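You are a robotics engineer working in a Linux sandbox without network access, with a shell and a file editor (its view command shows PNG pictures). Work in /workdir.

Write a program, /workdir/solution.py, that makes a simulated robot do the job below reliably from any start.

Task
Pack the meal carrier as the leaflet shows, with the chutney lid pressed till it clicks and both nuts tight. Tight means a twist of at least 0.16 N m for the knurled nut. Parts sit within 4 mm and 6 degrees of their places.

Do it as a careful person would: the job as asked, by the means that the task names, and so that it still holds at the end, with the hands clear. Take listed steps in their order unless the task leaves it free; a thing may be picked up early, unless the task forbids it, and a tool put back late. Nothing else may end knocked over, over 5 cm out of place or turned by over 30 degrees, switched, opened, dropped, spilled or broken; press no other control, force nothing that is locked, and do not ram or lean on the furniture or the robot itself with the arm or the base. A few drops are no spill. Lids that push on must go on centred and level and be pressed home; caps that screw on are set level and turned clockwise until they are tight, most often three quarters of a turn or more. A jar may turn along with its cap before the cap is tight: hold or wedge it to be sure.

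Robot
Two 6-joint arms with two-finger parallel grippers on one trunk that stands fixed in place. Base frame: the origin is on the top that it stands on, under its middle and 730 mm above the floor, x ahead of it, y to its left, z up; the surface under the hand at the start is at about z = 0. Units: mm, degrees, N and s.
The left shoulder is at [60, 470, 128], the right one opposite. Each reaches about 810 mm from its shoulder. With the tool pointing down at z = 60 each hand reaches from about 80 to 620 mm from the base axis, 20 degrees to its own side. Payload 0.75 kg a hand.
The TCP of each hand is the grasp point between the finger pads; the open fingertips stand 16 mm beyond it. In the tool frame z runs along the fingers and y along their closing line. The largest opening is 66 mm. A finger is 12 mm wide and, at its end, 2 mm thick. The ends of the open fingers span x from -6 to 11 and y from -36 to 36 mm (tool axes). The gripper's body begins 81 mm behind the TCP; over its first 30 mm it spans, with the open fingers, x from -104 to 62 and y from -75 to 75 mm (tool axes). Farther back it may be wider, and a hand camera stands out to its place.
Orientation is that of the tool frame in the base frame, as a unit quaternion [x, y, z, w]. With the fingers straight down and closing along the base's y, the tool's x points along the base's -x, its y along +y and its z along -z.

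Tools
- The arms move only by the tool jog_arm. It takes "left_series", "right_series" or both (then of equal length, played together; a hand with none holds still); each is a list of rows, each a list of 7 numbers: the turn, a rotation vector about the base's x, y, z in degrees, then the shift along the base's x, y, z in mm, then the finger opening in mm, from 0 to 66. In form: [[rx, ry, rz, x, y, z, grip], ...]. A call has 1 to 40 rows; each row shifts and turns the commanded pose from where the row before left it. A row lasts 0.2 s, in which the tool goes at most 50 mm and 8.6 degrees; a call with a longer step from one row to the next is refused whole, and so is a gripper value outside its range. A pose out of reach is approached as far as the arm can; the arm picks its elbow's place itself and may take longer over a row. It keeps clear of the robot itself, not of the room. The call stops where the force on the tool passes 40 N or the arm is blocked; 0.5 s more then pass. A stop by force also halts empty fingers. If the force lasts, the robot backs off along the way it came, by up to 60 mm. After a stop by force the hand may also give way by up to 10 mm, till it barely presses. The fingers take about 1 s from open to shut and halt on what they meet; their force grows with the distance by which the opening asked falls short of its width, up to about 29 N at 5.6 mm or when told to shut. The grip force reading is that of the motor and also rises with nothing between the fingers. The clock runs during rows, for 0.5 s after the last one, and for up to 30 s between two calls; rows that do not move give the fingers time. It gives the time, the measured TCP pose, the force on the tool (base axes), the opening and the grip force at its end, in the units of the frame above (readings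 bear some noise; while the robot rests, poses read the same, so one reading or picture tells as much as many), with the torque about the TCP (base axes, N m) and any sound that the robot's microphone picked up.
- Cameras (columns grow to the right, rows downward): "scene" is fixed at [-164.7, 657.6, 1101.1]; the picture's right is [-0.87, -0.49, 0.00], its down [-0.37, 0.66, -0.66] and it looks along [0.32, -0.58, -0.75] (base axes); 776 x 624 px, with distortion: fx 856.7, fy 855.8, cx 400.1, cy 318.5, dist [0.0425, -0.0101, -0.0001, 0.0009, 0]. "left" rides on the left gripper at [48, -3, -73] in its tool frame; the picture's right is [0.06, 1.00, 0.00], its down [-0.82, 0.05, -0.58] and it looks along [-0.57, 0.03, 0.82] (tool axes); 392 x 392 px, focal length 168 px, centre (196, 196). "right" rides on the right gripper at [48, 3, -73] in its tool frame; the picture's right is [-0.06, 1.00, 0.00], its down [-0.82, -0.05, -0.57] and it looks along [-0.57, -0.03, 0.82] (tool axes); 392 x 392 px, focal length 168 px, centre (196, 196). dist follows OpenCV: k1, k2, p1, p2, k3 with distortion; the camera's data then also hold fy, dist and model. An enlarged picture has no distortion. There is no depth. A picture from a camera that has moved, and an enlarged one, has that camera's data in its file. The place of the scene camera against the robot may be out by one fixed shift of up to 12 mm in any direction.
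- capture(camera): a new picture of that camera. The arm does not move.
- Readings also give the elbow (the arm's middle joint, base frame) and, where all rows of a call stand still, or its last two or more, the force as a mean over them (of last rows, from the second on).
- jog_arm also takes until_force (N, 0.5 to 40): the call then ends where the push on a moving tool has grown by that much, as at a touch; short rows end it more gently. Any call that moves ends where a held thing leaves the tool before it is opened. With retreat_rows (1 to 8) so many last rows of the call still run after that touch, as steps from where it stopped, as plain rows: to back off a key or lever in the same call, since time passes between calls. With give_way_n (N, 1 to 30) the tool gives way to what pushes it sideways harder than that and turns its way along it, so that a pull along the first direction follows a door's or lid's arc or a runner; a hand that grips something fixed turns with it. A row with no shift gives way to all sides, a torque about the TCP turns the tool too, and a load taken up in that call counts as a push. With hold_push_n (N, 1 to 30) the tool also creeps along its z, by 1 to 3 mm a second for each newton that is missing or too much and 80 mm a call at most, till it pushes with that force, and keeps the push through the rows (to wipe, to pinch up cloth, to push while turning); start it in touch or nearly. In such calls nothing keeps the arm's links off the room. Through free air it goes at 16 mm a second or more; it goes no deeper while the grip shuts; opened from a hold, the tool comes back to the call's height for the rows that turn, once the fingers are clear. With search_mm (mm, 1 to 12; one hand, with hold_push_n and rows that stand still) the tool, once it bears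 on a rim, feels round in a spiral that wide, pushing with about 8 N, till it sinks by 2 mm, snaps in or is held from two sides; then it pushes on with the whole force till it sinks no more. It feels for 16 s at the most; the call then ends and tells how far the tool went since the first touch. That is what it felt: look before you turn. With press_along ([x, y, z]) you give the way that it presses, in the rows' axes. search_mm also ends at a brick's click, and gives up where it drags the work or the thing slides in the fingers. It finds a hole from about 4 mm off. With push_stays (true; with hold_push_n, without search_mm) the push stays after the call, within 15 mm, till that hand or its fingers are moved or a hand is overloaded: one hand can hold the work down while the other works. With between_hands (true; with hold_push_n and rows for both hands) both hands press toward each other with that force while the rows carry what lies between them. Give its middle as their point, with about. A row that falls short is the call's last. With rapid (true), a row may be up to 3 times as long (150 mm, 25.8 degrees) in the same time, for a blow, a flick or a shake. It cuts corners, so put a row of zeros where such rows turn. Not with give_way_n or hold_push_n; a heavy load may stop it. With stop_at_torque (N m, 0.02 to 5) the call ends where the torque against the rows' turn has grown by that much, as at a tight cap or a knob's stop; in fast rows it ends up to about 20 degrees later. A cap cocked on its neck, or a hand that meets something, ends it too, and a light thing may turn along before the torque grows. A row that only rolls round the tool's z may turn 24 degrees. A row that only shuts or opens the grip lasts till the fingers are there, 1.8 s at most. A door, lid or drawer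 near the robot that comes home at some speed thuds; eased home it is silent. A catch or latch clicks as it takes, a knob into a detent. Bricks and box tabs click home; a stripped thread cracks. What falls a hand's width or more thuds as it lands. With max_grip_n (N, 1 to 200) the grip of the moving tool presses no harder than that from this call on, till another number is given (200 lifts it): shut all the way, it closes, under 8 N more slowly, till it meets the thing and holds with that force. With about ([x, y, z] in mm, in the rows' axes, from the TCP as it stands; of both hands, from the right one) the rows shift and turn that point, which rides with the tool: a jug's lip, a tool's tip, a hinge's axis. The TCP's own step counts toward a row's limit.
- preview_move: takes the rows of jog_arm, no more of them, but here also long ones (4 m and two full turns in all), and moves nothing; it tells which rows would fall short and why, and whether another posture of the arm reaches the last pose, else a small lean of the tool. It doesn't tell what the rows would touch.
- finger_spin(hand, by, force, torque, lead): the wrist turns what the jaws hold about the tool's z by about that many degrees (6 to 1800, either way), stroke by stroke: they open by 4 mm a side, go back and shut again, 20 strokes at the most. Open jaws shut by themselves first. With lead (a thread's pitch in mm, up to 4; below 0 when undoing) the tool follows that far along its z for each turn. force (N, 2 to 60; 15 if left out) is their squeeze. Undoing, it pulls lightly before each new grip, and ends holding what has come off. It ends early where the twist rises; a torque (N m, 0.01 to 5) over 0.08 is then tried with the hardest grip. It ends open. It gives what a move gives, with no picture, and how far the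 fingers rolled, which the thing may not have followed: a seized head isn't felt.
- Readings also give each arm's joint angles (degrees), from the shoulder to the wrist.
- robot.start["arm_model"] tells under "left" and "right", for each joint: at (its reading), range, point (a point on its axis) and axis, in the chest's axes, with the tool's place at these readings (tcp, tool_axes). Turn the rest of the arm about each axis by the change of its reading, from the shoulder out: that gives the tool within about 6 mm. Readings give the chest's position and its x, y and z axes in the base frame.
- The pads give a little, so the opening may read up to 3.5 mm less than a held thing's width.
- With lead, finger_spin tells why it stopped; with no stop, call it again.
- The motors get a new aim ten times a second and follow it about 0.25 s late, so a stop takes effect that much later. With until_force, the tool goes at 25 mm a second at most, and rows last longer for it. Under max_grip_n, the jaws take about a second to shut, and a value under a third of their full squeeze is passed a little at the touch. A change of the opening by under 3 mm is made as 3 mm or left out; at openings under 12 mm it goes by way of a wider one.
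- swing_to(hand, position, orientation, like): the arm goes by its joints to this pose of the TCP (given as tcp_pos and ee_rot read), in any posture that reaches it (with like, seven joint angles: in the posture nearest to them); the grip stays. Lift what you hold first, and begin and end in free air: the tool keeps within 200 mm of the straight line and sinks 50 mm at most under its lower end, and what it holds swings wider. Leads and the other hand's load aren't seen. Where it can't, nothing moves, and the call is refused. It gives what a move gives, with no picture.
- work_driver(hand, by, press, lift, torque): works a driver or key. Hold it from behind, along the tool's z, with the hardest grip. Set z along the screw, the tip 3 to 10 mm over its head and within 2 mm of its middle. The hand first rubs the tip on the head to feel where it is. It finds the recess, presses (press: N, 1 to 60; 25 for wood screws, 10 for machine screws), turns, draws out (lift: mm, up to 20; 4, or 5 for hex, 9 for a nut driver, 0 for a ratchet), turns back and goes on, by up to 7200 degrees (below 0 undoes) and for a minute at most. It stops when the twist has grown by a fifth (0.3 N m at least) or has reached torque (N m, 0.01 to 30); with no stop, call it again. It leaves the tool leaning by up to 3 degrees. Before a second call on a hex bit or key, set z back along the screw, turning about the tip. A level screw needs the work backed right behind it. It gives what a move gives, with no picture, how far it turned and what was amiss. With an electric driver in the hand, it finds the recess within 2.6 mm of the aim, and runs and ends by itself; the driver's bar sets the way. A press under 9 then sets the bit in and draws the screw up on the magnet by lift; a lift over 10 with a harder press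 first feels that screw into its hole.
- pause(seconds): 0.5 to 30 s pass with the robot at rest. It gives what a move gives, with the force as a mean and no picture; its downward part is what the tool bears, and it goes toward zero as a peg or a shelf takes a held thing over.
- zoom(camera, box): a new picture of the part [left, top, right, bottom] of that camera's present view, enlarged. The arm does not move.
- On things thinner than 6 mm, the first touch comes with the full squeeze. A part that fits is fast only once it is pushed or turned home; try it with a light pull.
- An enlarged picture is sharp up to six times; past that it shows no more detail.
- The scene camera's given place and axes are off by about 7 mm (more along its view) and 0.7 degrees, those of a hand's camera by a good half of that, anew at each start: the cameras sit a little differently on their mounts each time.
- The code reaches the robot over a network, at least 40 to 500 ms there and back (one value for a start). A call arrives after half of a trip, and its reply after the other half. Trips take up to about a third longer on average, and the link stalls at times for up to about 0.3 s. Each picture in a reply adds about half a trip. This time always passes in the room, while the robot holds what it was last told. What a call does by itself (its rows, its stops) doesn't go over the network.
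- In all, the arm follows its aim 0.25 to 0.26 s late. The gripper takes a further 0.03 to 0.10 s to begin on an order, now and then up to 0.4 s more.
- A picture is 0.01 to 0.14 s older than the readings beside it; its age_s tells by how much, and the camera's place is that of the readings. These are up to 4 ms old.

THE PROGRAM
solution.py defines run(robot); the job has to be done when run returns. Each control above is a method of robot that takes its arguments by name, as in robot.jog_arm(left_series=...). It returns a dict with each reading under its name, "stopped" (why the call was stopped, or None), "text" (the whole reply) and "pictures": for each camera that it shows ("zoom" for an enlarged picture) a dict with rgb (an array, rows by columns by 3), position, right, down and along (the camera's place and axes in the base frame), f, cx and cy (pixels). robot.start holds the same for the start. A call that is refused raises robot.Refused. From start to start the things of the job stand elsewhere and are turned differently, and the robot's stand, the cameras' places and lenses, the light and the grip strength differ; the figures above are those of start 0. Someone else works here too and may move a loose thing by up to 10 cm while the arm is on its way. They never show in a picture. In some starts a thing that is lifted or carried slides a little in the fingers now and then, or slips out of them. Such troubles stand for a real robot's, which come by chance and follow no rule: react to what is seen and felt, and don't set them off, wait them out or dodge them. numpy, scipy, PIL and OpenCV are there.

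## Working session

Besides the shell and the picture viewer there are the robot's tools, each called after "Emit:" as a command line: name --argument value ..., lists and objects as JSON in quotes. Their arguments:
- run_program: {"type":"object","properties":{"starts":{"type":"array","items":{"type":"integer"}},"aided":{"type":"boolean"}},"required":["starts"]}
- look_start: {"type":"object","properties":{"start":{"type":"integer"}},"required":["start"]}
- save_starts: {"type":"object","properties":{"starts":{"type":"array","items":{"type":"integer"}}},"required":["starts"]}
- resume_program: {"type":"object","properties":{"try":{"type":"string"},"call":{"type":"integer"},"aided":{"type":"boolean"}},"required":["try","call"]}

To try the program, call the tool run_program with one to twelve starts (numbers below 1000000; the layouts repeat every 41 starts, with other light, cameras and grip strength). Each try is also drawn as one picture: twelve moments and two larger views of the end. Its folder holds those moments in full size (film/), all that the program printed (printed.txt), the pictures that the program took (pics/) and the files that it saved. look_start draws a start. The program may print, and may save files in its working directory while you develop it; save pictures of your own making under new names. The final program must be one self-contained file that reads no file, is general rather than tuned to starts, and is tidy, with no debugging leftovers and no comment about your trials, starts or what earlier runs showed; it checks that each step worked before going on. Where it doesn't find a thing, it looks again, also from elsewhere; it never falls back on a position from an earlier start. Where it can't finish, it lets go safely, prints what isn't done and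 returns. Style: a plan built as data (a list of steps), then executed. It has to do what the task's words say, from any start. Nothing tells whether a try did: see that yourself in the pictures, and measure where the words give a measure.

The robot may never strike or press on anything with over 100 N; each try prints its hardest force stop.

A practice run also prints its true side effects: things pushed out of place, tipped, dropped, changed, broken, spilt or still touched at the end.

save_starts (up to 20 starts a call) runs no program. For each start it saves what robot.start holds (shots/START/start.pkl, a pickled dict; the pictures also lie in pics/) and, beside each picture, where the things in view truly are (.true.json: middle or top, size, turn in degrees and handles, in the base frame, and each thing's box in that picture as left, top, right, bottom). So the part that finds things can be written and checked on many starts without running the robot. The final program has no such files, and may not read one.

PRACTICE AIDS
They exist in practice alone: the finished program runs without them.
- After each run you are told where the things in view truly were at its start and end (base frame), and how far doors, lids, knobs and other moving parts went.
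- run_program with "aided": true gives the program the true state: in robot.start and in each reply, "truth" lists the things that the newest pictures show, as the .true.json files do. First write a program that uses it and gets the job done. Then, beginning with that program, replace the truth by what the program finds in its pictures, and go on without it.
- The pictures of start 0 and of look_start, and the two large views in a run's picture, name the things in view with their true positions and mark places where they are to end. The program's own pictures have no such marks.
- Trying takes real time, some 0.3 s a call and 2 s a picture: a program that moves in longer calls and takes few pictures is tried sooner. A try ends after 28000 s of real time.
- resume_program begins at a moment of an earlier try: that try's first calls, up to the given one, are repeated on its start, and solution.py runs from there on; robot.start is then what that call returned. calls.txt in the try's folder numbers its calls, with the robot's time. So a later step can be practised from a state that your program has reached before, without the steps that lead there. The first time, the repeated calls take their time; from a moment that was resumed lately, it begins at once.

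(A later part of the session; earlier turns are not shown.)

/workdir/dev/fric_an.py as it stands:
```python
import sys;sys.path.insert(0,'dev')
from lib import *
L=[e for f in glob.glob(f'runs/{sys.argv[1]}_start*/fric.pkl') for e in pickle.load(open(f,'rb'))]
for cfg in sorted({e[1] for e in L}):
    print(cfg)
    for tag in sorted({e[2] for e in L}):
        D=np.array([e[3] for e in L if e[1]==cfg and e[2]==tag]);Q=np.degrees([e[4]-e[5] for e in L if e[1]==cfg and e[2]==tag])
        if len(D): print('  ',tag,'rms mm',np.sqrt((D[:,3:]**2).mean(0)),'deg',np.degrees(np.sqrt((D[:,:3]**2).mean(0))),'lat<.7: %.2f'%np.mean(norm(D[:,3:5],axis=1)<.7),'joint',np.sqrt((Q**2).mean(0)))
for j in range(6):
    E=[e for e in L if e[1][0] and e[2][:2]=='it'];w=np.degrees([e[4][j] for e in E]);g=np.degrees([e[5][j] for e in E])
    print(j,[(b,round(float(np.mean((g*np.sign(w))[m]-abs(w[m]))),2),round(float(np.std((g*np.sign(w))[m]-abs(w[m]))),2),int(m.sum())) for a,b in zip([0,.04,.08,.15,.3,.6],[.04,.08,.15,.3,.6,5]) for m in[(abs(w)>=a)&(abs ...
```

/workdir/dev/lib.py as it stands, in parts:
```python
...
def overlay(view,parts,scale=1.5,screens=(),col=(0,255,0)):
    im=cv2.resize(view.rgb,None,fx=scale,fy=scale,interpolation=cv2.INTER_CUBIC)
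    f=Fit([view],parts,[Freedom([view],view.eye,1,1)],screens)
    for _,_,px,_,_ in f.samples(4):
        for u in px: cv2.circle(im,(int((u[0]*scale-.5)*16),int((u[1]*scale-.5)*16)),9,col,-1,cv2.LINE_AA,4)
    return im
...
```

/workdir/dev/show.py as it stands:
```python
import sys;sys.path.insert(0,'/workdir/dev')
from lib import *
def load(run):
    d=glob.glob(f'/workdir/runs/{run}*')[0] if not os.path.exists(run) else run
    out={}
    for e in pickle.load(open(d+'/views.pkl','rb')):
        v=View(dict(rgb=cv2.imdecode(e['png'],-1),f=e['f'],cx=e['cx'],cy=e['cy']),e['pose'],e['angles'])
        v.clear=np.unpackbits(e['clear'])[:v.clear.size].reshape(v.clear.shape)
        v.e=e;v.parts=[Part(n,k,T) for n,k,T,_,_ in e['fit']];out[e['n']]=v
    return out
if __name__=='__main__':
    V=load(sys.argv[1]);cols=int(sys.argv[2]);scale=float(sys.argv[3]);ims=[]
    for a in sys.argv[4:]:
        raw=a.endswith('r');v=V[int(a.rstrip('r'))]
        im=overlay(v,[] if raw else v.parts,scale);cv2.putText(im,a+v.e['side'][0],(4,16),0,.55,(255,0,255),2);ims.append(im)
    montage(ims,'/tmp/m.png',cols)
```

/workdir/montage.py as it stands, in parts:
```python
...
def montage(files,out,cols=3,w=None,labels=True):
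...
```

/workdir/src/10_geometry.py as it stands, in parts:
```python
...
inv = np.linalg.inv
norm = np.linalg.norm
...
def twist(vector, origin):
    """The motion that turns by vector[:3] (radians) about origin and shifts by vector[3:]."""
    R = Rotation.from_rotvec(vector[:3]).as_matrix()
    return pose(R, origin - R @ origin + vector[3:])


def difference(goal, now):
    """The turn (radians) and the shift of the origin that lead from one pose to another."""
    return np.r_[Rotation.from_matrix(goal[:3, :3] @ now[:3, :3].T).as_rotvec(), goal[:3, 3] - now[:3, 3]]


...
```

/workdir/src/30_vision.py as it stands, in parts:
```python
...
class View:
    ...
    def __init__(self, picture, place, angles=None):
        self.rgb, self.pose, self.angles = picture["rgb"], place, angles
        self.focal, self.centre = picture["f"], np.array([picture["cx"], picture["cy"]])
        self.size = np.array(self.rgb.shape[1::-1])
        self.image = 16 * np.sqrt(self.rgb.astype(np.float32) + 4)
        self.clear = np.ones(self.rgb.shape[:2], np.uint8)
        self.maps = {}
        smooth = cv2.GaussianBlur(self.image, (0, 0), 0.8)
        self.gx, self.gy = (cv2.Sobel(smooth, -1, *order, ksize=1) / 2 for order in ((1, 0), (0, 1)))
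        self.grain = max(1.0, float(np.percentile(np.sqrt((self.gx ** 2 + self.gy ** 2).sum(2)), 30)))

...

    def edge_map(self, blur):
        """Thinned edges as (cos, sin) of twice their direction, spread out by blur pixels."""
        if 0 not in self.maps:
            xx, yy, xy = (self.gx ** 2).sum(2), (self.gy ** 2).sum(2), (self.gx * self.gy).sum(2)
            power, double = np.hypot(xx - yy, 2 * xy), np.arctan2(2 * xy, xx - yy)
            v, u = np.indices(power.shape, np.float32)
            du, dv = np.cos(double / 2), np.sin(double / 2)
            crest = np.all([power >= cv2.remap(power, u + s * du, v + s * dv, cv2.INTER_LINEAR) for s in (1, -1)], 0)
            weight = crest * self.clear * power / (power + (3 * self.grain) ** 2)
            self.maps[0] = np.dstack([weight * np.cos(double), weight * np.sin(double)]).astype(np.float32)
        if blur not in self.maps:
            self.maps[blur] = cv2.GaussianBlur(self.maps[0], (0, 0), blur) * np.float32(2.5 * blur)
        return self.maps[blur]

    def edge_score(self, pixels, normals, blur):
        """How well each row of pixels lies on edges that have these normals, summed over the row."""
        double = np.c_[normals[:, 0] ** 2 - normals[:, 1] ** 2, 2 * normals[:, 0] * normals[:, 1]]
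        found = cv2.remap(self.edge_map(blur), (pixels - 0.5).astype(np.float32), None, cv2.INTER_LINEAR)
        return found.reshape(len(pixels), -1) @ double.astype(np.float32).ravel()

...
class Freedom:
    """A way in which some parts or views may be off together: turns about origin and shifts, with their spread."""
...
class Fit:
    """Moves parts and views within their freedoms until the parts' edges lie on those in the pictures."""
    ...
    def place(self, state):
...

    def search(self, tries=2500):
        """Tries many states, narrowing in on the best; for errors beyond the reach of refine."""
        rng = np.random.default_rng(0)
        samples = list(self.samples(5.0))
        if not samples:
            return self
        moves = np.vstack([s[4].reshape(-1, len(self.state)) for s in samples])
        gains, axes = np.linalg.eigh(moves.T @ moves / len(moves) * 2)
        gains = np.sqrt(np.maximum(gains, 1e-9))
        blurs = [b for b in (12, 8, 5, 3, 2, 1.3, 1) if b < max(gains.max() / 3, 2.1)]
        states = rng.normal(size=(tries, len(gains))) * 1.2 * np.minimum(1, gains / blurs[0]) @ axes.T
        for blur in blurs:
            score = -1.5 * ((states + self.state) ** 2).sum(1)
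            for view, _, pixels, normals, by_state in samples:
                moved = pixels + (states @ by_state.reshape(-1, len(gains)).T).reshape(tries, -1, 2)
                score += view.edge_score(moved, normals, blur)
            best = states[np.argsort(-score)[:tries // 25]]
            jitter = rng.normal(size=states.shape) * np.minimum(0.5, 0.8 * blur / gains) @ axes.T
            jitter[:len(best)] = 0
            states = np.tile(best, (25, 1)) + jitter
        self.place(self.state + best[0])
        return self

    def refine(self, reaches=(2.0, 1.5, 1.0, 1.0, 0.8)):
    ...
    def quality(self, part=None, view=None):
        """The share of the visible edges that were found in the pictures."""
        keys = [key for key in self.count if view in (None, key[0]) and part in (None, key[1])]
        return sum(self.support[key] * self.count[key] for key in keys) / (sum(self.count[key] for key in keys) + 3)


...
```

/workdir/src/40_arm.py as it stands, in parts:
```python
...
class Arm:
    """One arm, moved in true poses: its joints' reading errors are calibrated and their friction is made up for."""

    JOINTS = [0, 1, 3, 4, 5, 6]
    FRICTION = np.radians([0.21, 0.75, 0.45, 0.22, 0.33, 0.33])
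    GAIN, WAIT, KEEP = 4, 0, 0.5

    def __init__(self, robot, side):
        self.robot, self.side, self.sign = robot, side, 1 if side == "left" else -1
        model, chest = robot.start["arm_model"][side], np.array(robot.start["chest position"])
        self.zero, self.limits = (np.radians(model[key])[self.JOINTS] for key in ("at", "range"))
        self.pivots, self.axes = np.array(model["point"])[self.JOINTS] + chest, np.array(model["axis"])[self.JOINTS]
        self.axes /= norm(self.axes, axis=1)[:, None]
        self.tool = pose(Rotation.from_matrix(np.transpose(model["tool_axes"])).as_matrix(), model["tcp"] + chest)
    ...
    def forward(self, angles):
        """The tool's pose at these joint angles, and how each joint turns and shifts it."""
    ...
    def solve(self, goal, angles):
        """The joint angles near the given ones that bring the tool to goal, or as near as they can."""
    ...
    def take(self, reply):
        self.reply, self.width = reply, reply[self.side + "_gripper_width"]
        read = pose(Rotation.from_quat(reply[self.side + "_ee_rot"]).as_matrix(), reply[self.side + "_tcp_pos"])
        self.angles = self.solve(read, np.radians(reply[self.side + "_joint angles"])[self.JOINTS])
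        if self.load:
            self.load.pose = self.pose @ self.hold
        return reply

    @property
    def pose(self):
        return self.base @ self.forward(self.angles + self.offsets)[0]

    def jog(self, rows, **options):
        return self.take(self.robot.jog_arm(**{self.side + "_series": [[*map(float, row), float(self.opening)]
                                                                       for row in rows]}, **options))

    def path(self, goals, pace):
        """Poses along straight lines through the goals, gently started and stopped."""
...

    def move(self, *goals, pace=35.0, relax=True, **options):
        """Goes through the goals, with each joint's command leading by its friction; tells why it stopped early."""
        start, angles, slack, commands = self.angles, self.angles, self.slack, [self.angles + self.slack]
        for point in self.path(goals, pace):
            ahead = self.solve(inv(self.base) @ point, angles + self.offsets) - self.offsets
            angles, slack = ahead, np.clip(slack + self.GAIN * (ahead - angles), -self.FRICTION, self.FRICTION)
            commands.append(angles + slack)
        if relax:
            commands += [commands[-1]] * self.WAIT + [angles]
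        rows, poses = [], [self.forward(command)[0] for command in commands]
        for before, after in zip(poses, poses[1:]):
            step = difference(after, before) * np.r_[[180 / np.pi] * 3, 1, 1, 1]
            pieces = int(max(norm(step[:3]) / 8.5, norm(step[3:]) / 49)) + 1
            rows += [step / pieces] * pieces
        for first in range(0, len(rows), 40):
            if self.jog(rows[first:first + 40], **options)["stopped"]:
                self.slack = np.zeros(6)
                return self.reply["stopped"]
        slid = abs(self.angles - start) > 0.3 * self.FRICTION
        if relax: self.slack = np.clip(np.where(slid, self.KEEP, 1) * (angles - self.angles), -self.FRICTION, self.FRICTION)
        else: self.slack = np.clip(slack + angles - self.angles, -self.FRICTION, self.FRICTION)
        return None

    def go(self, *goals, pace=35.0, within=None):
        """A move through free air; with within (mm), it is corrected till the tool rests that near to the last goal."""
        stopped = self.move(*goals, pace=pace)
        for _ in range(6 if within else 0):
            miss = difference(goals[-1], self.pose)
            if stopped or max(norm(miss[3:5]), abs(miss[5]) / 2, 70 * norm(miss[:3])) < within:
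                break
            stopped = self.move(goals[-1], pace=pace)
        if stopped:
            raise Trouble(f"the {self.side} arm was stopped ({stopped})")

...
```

```bash
cd /workdir; python dev/fric_an.py 011
```

```text
(1, 4, 0)
   dn0 rms mm [0.43 1.14 1.91] deg [0.33 0.15 0.05] lat<.7: 0.29 joint [0.05 0.1  0.35 0.07 0.26 0.07]
   dn1 rms mm [0.55 1.36 2.41] deg [0.31 0.13 0.12] lat<.7: 0.29 joint [0.08 0.27 0.42 0.11 0.27 0.16]
   dn2 rms mm [0.99 1.42 2.44] deg [0.33 0.15 0.23] lat<.7: 0.12 joint [0.11 0.35 0.32 0.12 0.24 0.25]
   it0 rms mm [0.91 1.36 2.31] deg [0.24 0.19 0.2 ] lat<.7: 0.08 joint [0.13 0.36 0.39 0.18 0.26 0.25]
   it1 rms mm [0.79 0.71 2.04] deg [0.29 0.19 0.21] lat<.7: 0.29 joint [0.1  0.26 0.18 0.16 0.21 0.24]
   it2 rms mm [0.72 0.67 2.39] deg [0.31 0.16 0.19] lat<.7: 0.46 joint [0.08 0.23 0.2  0.1  0.24 0.18]
   it3 rms mm [0.65 0.72 1.92] deg [0.27 0.18 0.18] lat<.7: 0.46 joint [0.08 0.21 0.13 0.12 0.21 0.21]
(1, 4, 0.5)
   dn0 rms mm [0.44 1.2  2.27] deg [0.34 0.14 0.08] lat<.7: 0.29 joint [0.03 0.1  0.39 0.06 0.21 0.1 ]
   dn1 rms mm [0.63 1.15 2.12] deg [0.21 0.18 0.11] lat<.7: 0.42 joint [0.12 0.22 0.39 0.19 0.25 0.19]
   dn2 rms mm [0.98 1.17 1.37] deg [0.19 0.16 0.11] lat<.7: 0.33 joint [0.12 0.3  0.34 0.13 0.17 0.15]
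   it0 rms mm [0.91 1.35 2.23] deg [0.22 0.14 0.21] lat<.7: 0.08 joint [0.13 0.35 0.51 0.12 0.32 0.2 ]
   it1 rms mm [0.65 1.04 1.31] deg [0.24 0.12 0.17] lat<.7: 0.25 joint [0.08 0.26 0.33 0.1  0.18 0.2 ]
   it2 rms mm [0.45 0.89 1.19] deg [0.2  0.11 0.17] lat<.7: 0.46 joint [0.06 0.23 0.24 0.12 0.2  0.17]
   it3 rms mm [0.43 0.8  1.37] deg [0.24 0.15 0.15] lat<.7: 0.71 joint [0.06 0.21 0.24 0.11 0.23 0.17]
(2, 2, 0.5)
   dn0 rms mm [0.32 0.82 2.25] deg [0.25 0.12 0.05] lat<.7: 0.58 joint [0.04 0.12 0.42 0.06 0.26 0.05]
   dn1 rms mm [0.52 0.98 1.91] deg [0.18 0.11 0.09] lat<.7: 0.42 joint [0.06 0.16 0.39 0.1  0.28 0.11]
   dn2 rms mm [0.66 1.18 1.34] deg [0.18 0.11 0.13] lat<.7: 0.17 joint [0.04 0.28 0.39 0.09 0.2  0.15]
   it0 rms mm [0.94 1.37 1.55] deg [0.22 0.14 0.15] lat<.7: 0.21 joint [0.1  0.33 0.45 0.11 0.27 0.17]
   it1 rms mm [0.63 0.97 1.28] deg [0.19 0.1  0.13] lat<.7: 0.17 joint [0.08 0.25 0.32 0.06 0.21 0.15]
   it2 rms mm [0.53 0.79 1.1 ] deg [0.22 0.11 0.11] lat<.7: 0.25 joint [0.07 0.17 0.27 0.08 0.23 0.13]
   it3 rms mm [0.55 0.83 1.11] deg [0.2  0.09 0.17] lat<.7: 0.21 joint [0.05 0.17 0.19 0.06 0.2  0.16]
(2, 4, 0.5)
   dn0 rms mm [0.5  1.08 2.58] deg [0.29 0.14 0.05] lat<.7: 0.50 joint [0.04 0.12 0.53 0.06 0.3  0.07]
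   dn1 rms mm [0.54 0.71 2.22] deg [0.19 0.14 0.15] lat<.7: 0.42 joint [0.06 0.16 0.33 0.11 0.22 0.15]
   dn2 rms mm [0.86 1.49 2.08] deg [0.25 0.15 0.17] lat<.7: 0.08 joint [0.08 0.21 0.45 0.11 0.21 0.18]
   it0 rms mm [0.78 1.1  2.  ] deg [0.29 0.15 0.14] lat<.7: 0.42 joint [0.1  0.32 0.36 0.08 0.21 0.14]
   it1 rms mm [0.81 1.05 1.73] deg [0.24 0.16 0.15] lat<.7: 0.25 joint [0.09 0.28 0.26 0.14 0.16 0.19]
   it2 rms mm [0.63 0.59 1.82] deg [0.27 0.12 0.2 ] lat<.7: 0.46 joint [0.06 0.26 0.2  0.09 0.2  0.19]
   it3 rms mm [0.47 0.75 1.44] deg [0.22 0.1  0.15] lat<.7: 0.46 joint [0.05 0.22 0.2  0.1  0.18 0.17]
(2, 8, 0.8)
   dn0 rms mm [0.42 0.95 2.34] deg [0.3  0.15 0.04] lat<.7: 0.33 joint [0.03 0.11 0.41 0.06 0.24 0.05]
   dn1 rms mm [0.53 1.07 1.63] deg [0.25 0.1  0.11] lat<.7: 0.62 joint [0.08 0.15 0.32 0.1  0.17 0.15]
   dn2 rms mm [0.65 1.65 1.4 ] deg [0.24 0.11 0.14] lat<.7: 0.12 joint [0.07 0.26 0.41 0.08 0.13 0.18]
   it0 rms mm [0.86 1.62 1.68] deg [0.23 0.15 0.2 ] lat<.7: 0.17 joint [0.11 0.44 0.47 0.09 0.23 0.19]
   it1 rms mm [0.72 0.95 2.49] deg [0.3  0.13 0.11] lat<.7: 0.25 joint [0.08 0.39 0.27 0.07 0.21 0.13]
   it2 rms mm [0.59 0.74 2.34] deg [0.36 0.17 0.09] lat<.7: 0.38 joint [0.07 0.36 0.23 0.08 0.17 0.11]
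   it3 rms mm [0.54 0.82 2.52] deg [0.33 0.17 0.08] lat<.7: 0.42 joint [0.06 0.29 0.26 0.07 0.17 0.1 ]
0 [(0.04, -0.01, 0.04, 151), (0.08, -0.01, 0.07, 85), (0.15, -0.05, 0.08, 112), (0.3, -0.04, 0.1, 65), (0.6, -0.02, 0.12, 39), (5, 0.01, 0.12, 28)]
1 [(0.04, -0.04, 0.07, 51), (0.08, -0.06, 0.05, 47), (0.15, -0.09, 0.07, 82), (0.3, -0.16, 0.11, 115), (0.6, -0.33, 0.18, 106), (5, -0.34, 0.36, 79)]
2 [(0.04, -0.04, 0.12, 39), (0.08, -0.01, 0.13, 33), (0.15, -0.03, 0.2, 72), (0.3, -0.12, 0.18, 118), (0.6, -0.19, 0.27, 114), (5, -0.17, 0.42, 104)]
3 [(0.04, 0.01, 0.08, 158), (0.08, 0.0, 0.1, 120), (0.15, 0.0, 0.11, 131), (0.3, 0.03, 0.13, 60), (0.6, 0.02, 0.18, 10)]
4 [(0.04, 0.03, 0.19, 71), (0.08, 0.03, 0.16, 53), (0.15, 0.03, 0.21, 71), (0.3, 0.03, 0.22, 129), (0.6, 0.06, 0.23, 97), (5, 0.09, 0.25, 59)]
5 [(0.04, -0.01, 0.1, 77), (0.08, -0.02, 0.13, 70), (0.15, 0.05, 0.17, 101), (0.3, 0.02, 0.2, 120), (0.6, 0.06, 0.21, 81), (5, 0.04, 0.19, 31)]
```

```bash
cd /workdir; python - <<'E'
s=open('src/40_arm.py').read()
a=s.index("    def move(self");b=s.index("    def go(self")
s=s[:a]+'''    def move(self, *goals, pace=35.0, **options):
        """Goes through the goals; tells why the robot stopped early, if it did.

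        Each joint's command leads by that joint's friction while it moves, and lets up at the end."""
        start, angles, lead, commands = self.angles, self.angles, self.slack, [self.angles + self.slack]
        for point in self.path(goals, pace):
            ahead = self.solve(inv(self.base) @ point, angles + self.offsets) - self.offsets
            angles, lead = ahead, np.clip(lead + 3.5 * (ahead - angles), -self.FRICTION, self.FRICTION)
            commands.append(angles + lead)
        rows, poses = [], [self.forward(command)[0] for command in [*commands, commands[-1], angles]]
        for before, after in zip(poses, poses[1:]):
            step = difference(after, before) * np.r_[[180 / np.pi] * 3, 1, 1, 1]
            pieces = int(max(norm(step[:3]) / 8.5, norm(step[3:]) / 49)) + 1
            rows += [step / pieces] * pieces
        for first in range(0, len(rows), 40):
            if self.jog(rows[first:first + 40], **options)["stopped"]:
                self.slack = np.zeros(6)
                return self.reply["stopped"]
        slid = abs(self.angles - start) > 0.3 * self.FRICTION
        self.slack = np.clip(np.where(slid, 0.5, 1) * (angles - self.angles), -self.FRICTION, self.FRICTION)
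        return None

'''+s[b:]
s=s.replace("FRICTION = np.radians([0.21, 0.75, 0.45, 0.22, 0.33, 0.33])\n    GAIN, WAIT, KEEP = 4, 0, 0.5","FRICTION = np.radians([0.16, 0.85, 0.42, 0.13, 0.2, 0.2])")
open('src/40_arm.py','w').write(s)

s=open('src/30_vision.py').read()
a=s.index("        smooth = cv2.GaussianBlur(self.image");b=s.index("    @property\n    def eye")
s=s[:a]+'''        self.gx, self.gy = self.slopes(0.8)
        self.grain = max(1.0, float(np.percentile(np.sqrt((self.gx ** 2 + self.gy ** 2).sum(2)), 30)))

    def slopes(self, blur):
        smooth = cv2.GaussianBlur(self.image, (0, 0), blur)
        return [cv2.Sobel(smooth, -1, *order, ksize=1) / 2 for order in ((1, 0), (0, 1))]

'''+s[b:]
a=s.index("    def edge_map(");b=s.index("    def edge_score(")
s=s[:a]+'''    def edge_map(self, blur):
        """Sharp edges (not soft shadows), thinned, as (cos, sin) of twice their direction, spread by blur pixels."""
        if 0 not in self.maps:
            xx, yy, xy = (self.gx ** 2).sum(2), (self.gy ** 2).sum(2), (self.gx * self.gy).sum(2)
            slope, double = np.hypot(xx - yy, 2 * xy) ** 0.5, np.arctan2(2 * xy, xx - yy)
            v, u = np.indices(slope.shape, np.float32)
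            du, dv = np.cos(double / 2), np.sin(double / 2)
            crest = np.all([slope >= cv2.remap(slope, u + s * du, v + s * dv, cv2.INTER_LINEAR) for s in (1, -1)], 0)
            power = np.maximum(slope - norm(np.dstack(self.slopes(3.5)), axis=2), 0) ** 2
            weight = crest * self.clear * power / (power + (2.5 * self.grain) ** 2)
            self.maps[0] = np.dstack([weight * np.cos(double), weight * np.sin(double)]).astype(np.float32)
        if blur not in self.maps:
            spread = cv2.GaussianBlur(self.maps[0], (0, 0), blur) * np.float32(2.5 * blur)
            self.maps[blur] = spread / np.maximum(1, norm(spread, axis=2, keepdims=True))
        return self.maps[blur]

'''+s[b:]
a=s.index("        for blur in blurs:");b=s.index("        self.place(self.state + best[0])")
s=s[:a]+'''        states[0] = 0
        for blur in blurs:
            score = -1.0 * ((states + self.state) ** 2).sum(1)
            for view, _, pixels, normals, by_state in samples:
                moved = pixels + (states @ by_state.reshape(-1, len(gains)).T).reshape(tries, -1, 2)
                score += view.edge_score(moved, normals, blur)
            ranked = states[np.argsort(-score)[:tries // 3]]
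            spots, free, best = ranked @ axes * gains, np.ones(len(ranked), bool), []
            while len(best) < 40 and free.any():
                best.append(ranked[free.argmax()])
                free &= norm(spots - spots[free.argmax()], axis=1) > 1.2 * blur
            parents = np.r_[np.arange(len(best)), (len(best) * rng.random(tries - len(best)) ** 2).astype(int)]
            jitter = rng.normal(size=states.shape) * np.minimum(0.5, 0.7 * blur / gains) @ axes.T
            jitter[:len(best)] = 0
            states = np.array(best)[parents] + jitter
'''+s[b:]
open('src/30_vision.py','w').write(s)
E
cat > dev/bench.py <<'E'
import sys;sys.path.insert(0,'dev')
from show import *
import time
cases=[('009',n,k) for n,k in((19,'rice tin'),(23,'rice tin'),(48,'chutney lid'),(52,'chutney lid'),(76,'chutney pot'),(80,'chutney pot'),(135,'nut'),(141,'nut'),(162,'carrier lid'),(168,'carrier lid'),(190,'handle'),(195,'handle'),(204,'handle'),(176,'carrier lid'),(30,'rice tin'))]+[('007',n,k) for n,k in((19,'frame'),(24,'frame'),(42,'frame'),(44,'rice tin'),(48,'rice tin'),(81,'lentil tin'),(86,'lentil tin'),(112,'frame'),(112,'lentil tin'))]
VV={r:load(r) for r in('007','009')};rng=np.random.default_rng(0);ims=[]
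for r,n,k in cases:
    v=VV[r][n];p=min([q for q in v.parts if q.kind==k],key=lambda q:norm(q.pose[:3,3]-v.eye));sc=[q for q in v.parts if q is not p];T=p.pose;res=[];t=time.time()
    for i in range(12):
        p.pose=twist(rng.normal(size=6)*np.r_[np.radians([.3,.3,2]),4,4,1.5],T[:3,3])@T
        f=Fit([v],[p],[Freedom([p],p.pose[:3,3],(.4,.4,3),(5,5,2))],sc).search().refine();res.append((f.quality(),p.pose))
    q,B=max(res,key=lambda x:x[0]);p.pose=B;ims.append(overlay(v,[p],.8,sc))
    print(r,n,k,'best %.2f'%q,'t %.2f'%((time.time()-t)/12),np.array([norm(P[:2,3]-B[:2,3]) for _,P in res]).round(1),round(min(x[0] for x in res),2))
montage(ims,'/tmp/m.png',6)
E
python dev/bench.py
```

```text
009 19 rice tin best 0.83 t 0.07 [0.  0.2 0.1 0.1 0.1 0.  0.  0.2 0.2 0.  0.1 0.2] 0.8
009 23 rice tin best 0.65 t 0.07 [0.  0.2 0.1 0.2 0.  0.  0.1 0.  0.2 0.1 0.2 0.1] 0.59
009 48 chutney lid best 0.85 t 0.02 [0.1 0.1 0.1 0.1 0.1 0.1 0.2 0.  0.1 0.1 0.2 0.1] 0.81
009 52 chutney lid best 0.96 t 0.05 [0.1 0.1 0.1 1.2 0.  0.  0.  0.1 0.  0.  0.1 0.1] 0.34
009 76 chutney pot best 0.91 t 0.04 [0.1 0.1 0.2 0.1 0.1 0.1 0.  0.1 0.  0.1 0.1 0.2] 0.88
009 80 chutney pot best 0.60 t 0.08 [0.2 0.  0.  0.1 0.2 0.  0.  0.1 0.1 0.1 0.1 0. ] 0.54
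009 135 nut best 0.92 t 0.03 [0.1 0.2 0.2 0.2 0.2 0.1 0.2 0.  0.2 0.1 0.2 0.1] 0.88
009 141 nut best 0.76 t 0.05 [0.2 0.  0.2 0.  0.1 0.1 0.  0.  0.1 0.1 0.1 0.2] 0.73
009 162 carrier lid best 0.94 t 0.07 [0. 0. 0. 0. 0. 0. 0. 0. 0. 0. 0. 0.] 0.92
009 168 carrier lid best 0.93 t 0.08 [0. 0. 0. 0. 0. 0. 0. 0. 0. 0. 0. 0.] 0.92
009 190 handle best 0.91 t 0.06 [ 0.   0.1  8.3  0.1  0.1  0.   8.   0.1 15.8  1.5  0.2  0.1] 0.66
009 195 handle best 0.89 t 0.06 [1.1 0.6 0.9 0.  0.  0.3 1.3 1.6 1.5 0.1 1.1 1.1] 0.75
009 204 handle best 0.85 t 0.04 [0.1 1.1 1.  0.1 0.2 1.  0.6 0.3 0.  1.1 0.1 0.1] 0.78
009 176 carrier lid best 0.85 t 0.05 [0. 0. 0. 0. 0. 0. 0. 0. 0. 0. 0. 0.] 0.83
009 30 rice tin best 0.51 t 0.04 [0.  0.1 0.2 0.1 0.1 0.4 0.4 0.8 0.2 0.3 0.2 0.2] 0.38
007 19 frame best 0.80 t 0.07 [0.1 0.3 0.2 0.1 0.2 0.1 0.1 0.1 0.2 0.  0.1 0.3] 0.75
007 24 frame best 0.82 t 0.05 [0.1 0.1 0.1 0.  0.1 0.1 0.  0.2 0.2 0.2 0.1 0. ] 0.8
007 42 frame best 0.90 t 0.07 [0.  0.1 0.1 0.3 0.1 0.  0.1 0.1 0.  0.  0.  0.1] 0.9
007 44 rice tin best 0.81 t 0.06 [0.2 0.1 0.1 0.1 0.1 0.1 0.1 0.  0.1 0.2 0.2 0.1] 0.79
007 48 rice tin best 0.71 t 0.06 [0.1 0.1 0.2 0.  0.1 0.1 0.  0.2 0.1 0.2 0.1 0.1] 0.61
007 81 lentil tin best 0.87 t 0.07 [0.1 0.1 0.1 0.1 0.1 0.  0.1 0.1 0.  0.2 0.1 0. ] 0.86
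007 86 lentil tin best 0.82 t 0.07 [0.  0.  0.  0.1 0.  0.  0.  0.  0.1 0.  0.  0. ] 0.81
007 112 frame best 0.75 t 0.06 [0.2 0.2 0.  0.  0.1 1.4 8.7 0.2 0.2 0.2 0.2 0.2] 0.52
007 112 lentil tin best 0.83 t 0.06 [0.1 0.  0.1 0.1 0.  0.1 0.2 0.  0.1 0.  0.2 0. ] 0.8
```

View /tmp/m.png

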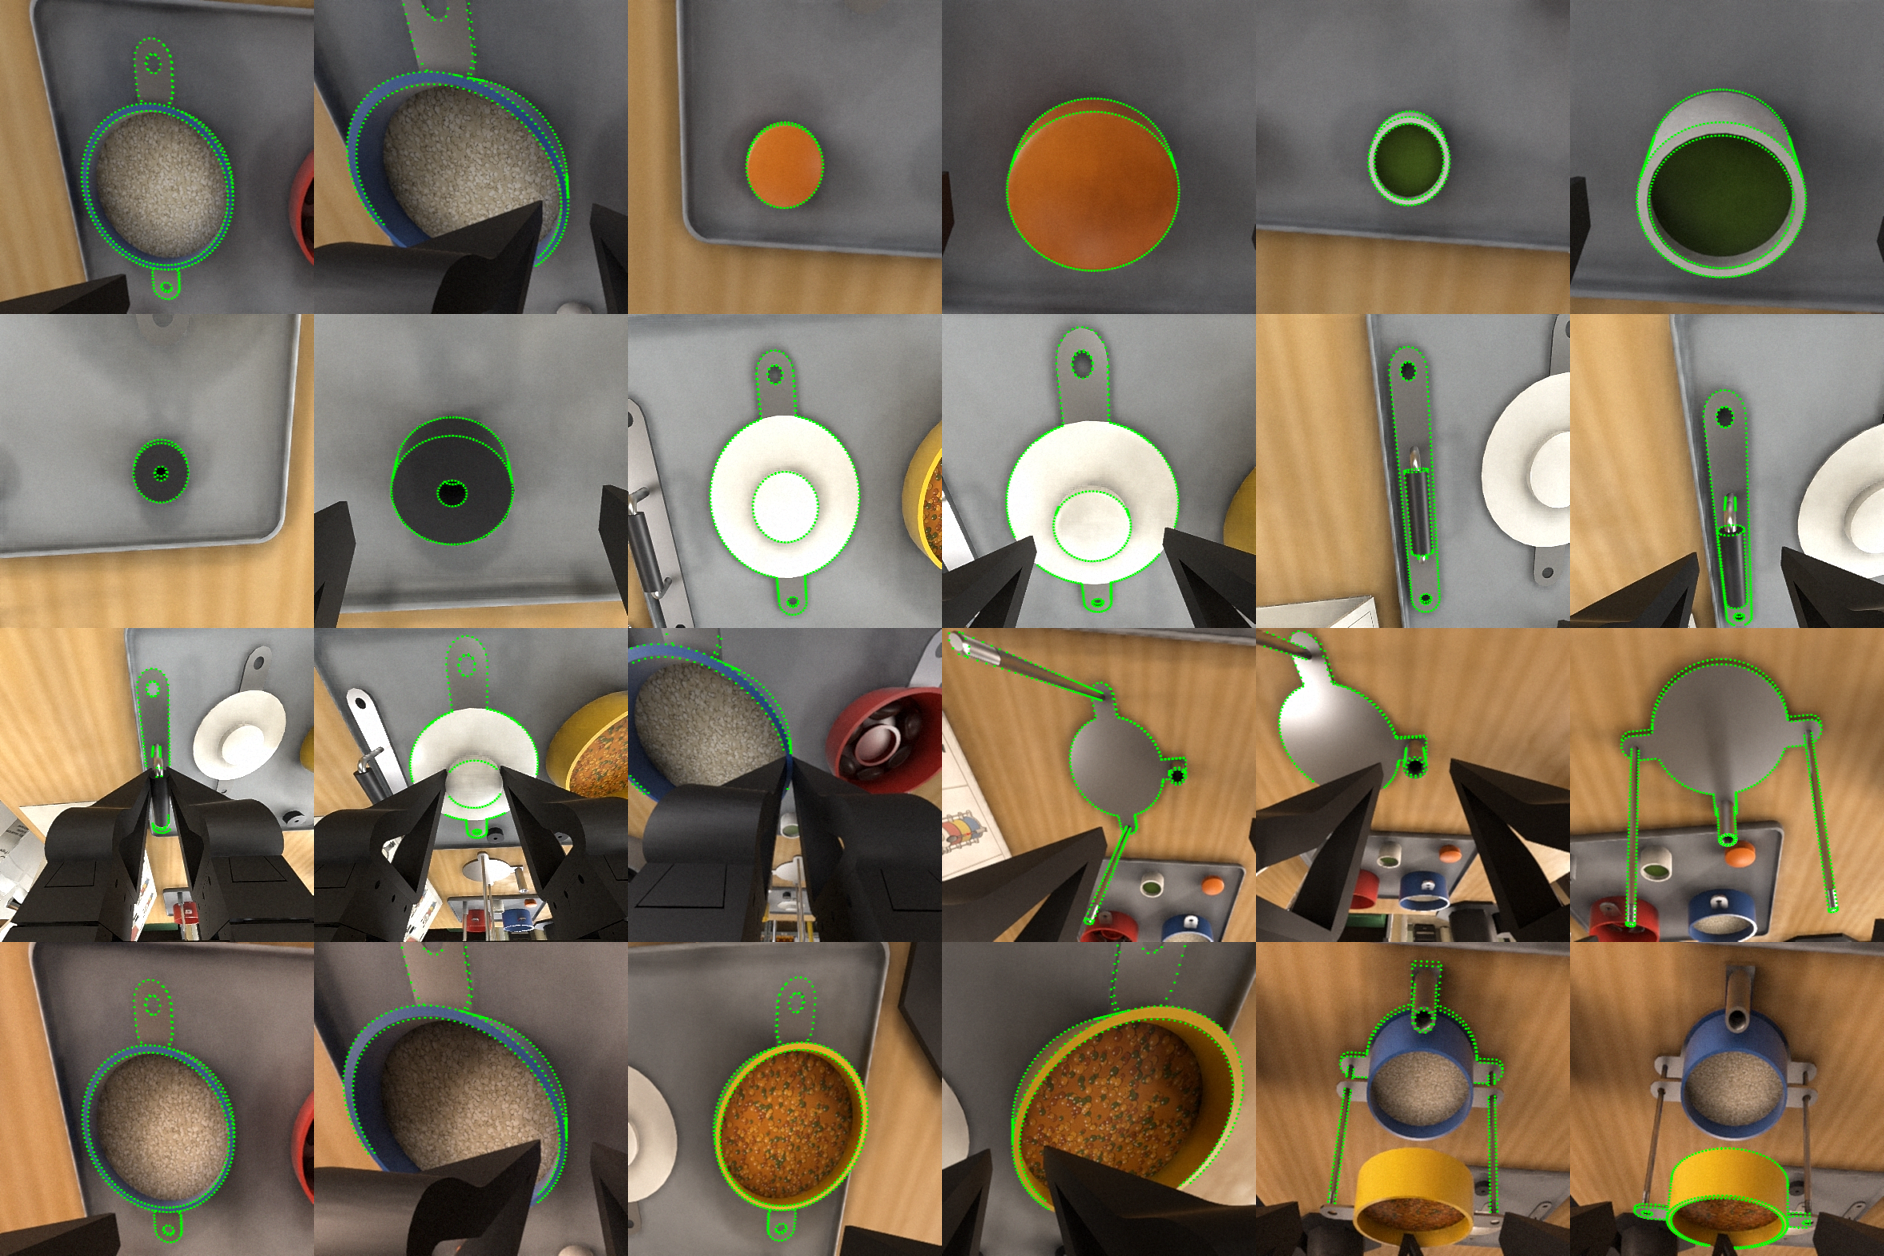

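```bash
cd /workdir; python - <<'E'
s=open('src/30_vision.py').read()
s=s.replace('''    def search(self, tries=2500):
        """Tries many states, narrowing in on the best; for errors beyond the reach of refine."""
        rng = np.random.default_rng(0)
''','''    def solve(self, rounds=3):
        """The best of several searches, and of the first guess, each one refined."""
        def merit():
            return self.quality() - 0.003 * self.state @ self.state, self.state

        found = [self.refine() and merit()]
        for seed in range(rounds):
            self.place(max(found, key=lambda entry: entry[0])[1] if seed % 2 else 0 * self.state)
            found.append(self.search(seed).refine() and merit())
        self.place(max(found, key=lambda entry: entry[0])[1])
        return self.refine((1.0, 0.8))

    def search(self, seed=0, tries=2500):
        """Tries many states, narrowing in on the best; for errors beyond the reach of refine."""
        rng = np.random.default_rng(seed)
''')
open('src/30_vision.py','w').write(s)
E
sed -i 's/,sc).search().refine();/,sc).solve();/' dev/bench.py; python dev/bench.py | awk '{print}' | cut -c1-130 | grep -E "handle|frame|chutney lid"
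python - <<'E'
import sys;sys.path.insert(0,'dev')
from show import *
V=load('009');W=load('007')
def crop(v,c,r,s): 
    x,y=c;return cv2.resize(v.rgb[max(0,y-r):y+r,max(0,x-r):x+r],None,fx=s,fy=s,interpolation=cv2.INTER_CUBIC)
ims=[crop(V[61],(240,190),60,4),crop(V[89],(245,195),60,4),crop(V[150],(228,215),60,4),crop(V[102],(190,150),80,3),V[113].rgb,V[118].rgb,V[110].rgb,V[119].rgb]
ims+=[cv2.resize(V[n].rgb,None,fx=1.22,fy=1.22) for n in(2,4,6,8)]
montage(ims,'/tmp/m.png',4)
E
```

```text
009 48 chutney lid best 0.85 t 0.08 [0.1 0.1 0.1 0.1 0.1 0.1 0.1 0.  0.1 0.1 0.2 0.1] 0.81
009 52 chutney lid best 0.96 t 0.20 [0.  0.  0.  0.1 0.  0.  0.  0.  0.  0.  0.  0. ] 0.95
009 190 handle best 0.91 t 0.19 [0.1 0.1 0.1 0.  0.  0.1 0.1 0.  0.4 0.1 0.  0. ] 0.85
009 195 handle best 0.88 t 0.21 [0.1 0.1 0.  0.  0.  0.  0.  0.1 0.1 0.  0.  0.1] 0.86
009 204 handle best 0.85 t 0.11 [0.1 1.2 1.1 0.  0.1 0.9 0.2 0.  0.  1.1 0.  0. ] 0.78
007 19 frame best 0.78 t 0.24 [0.  0.4 0.2 0.  0.2 0.1 0.  0.1 0.1 0.  0.  0.2] 0.76
007 24 frame best 0.82 t 0.18 [0.1 0.1 0.  0.  0.1 0.1 0.  0.1 0.1 0.2 0.1 0.1] 0.79
007 42 frame best 0.90 t 0.27 [0.1 0.2 0.  0.2 0.  0.1 0.1 0.1 0.1 0.1 0.1 0. ] 0.89
007 112 frame best 0.75 t 0.25 [0.1 0.1 0.3 0.3 0.1 0.4 9.  0.4 0.1 0.4 0.  0. ] 0.56
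```

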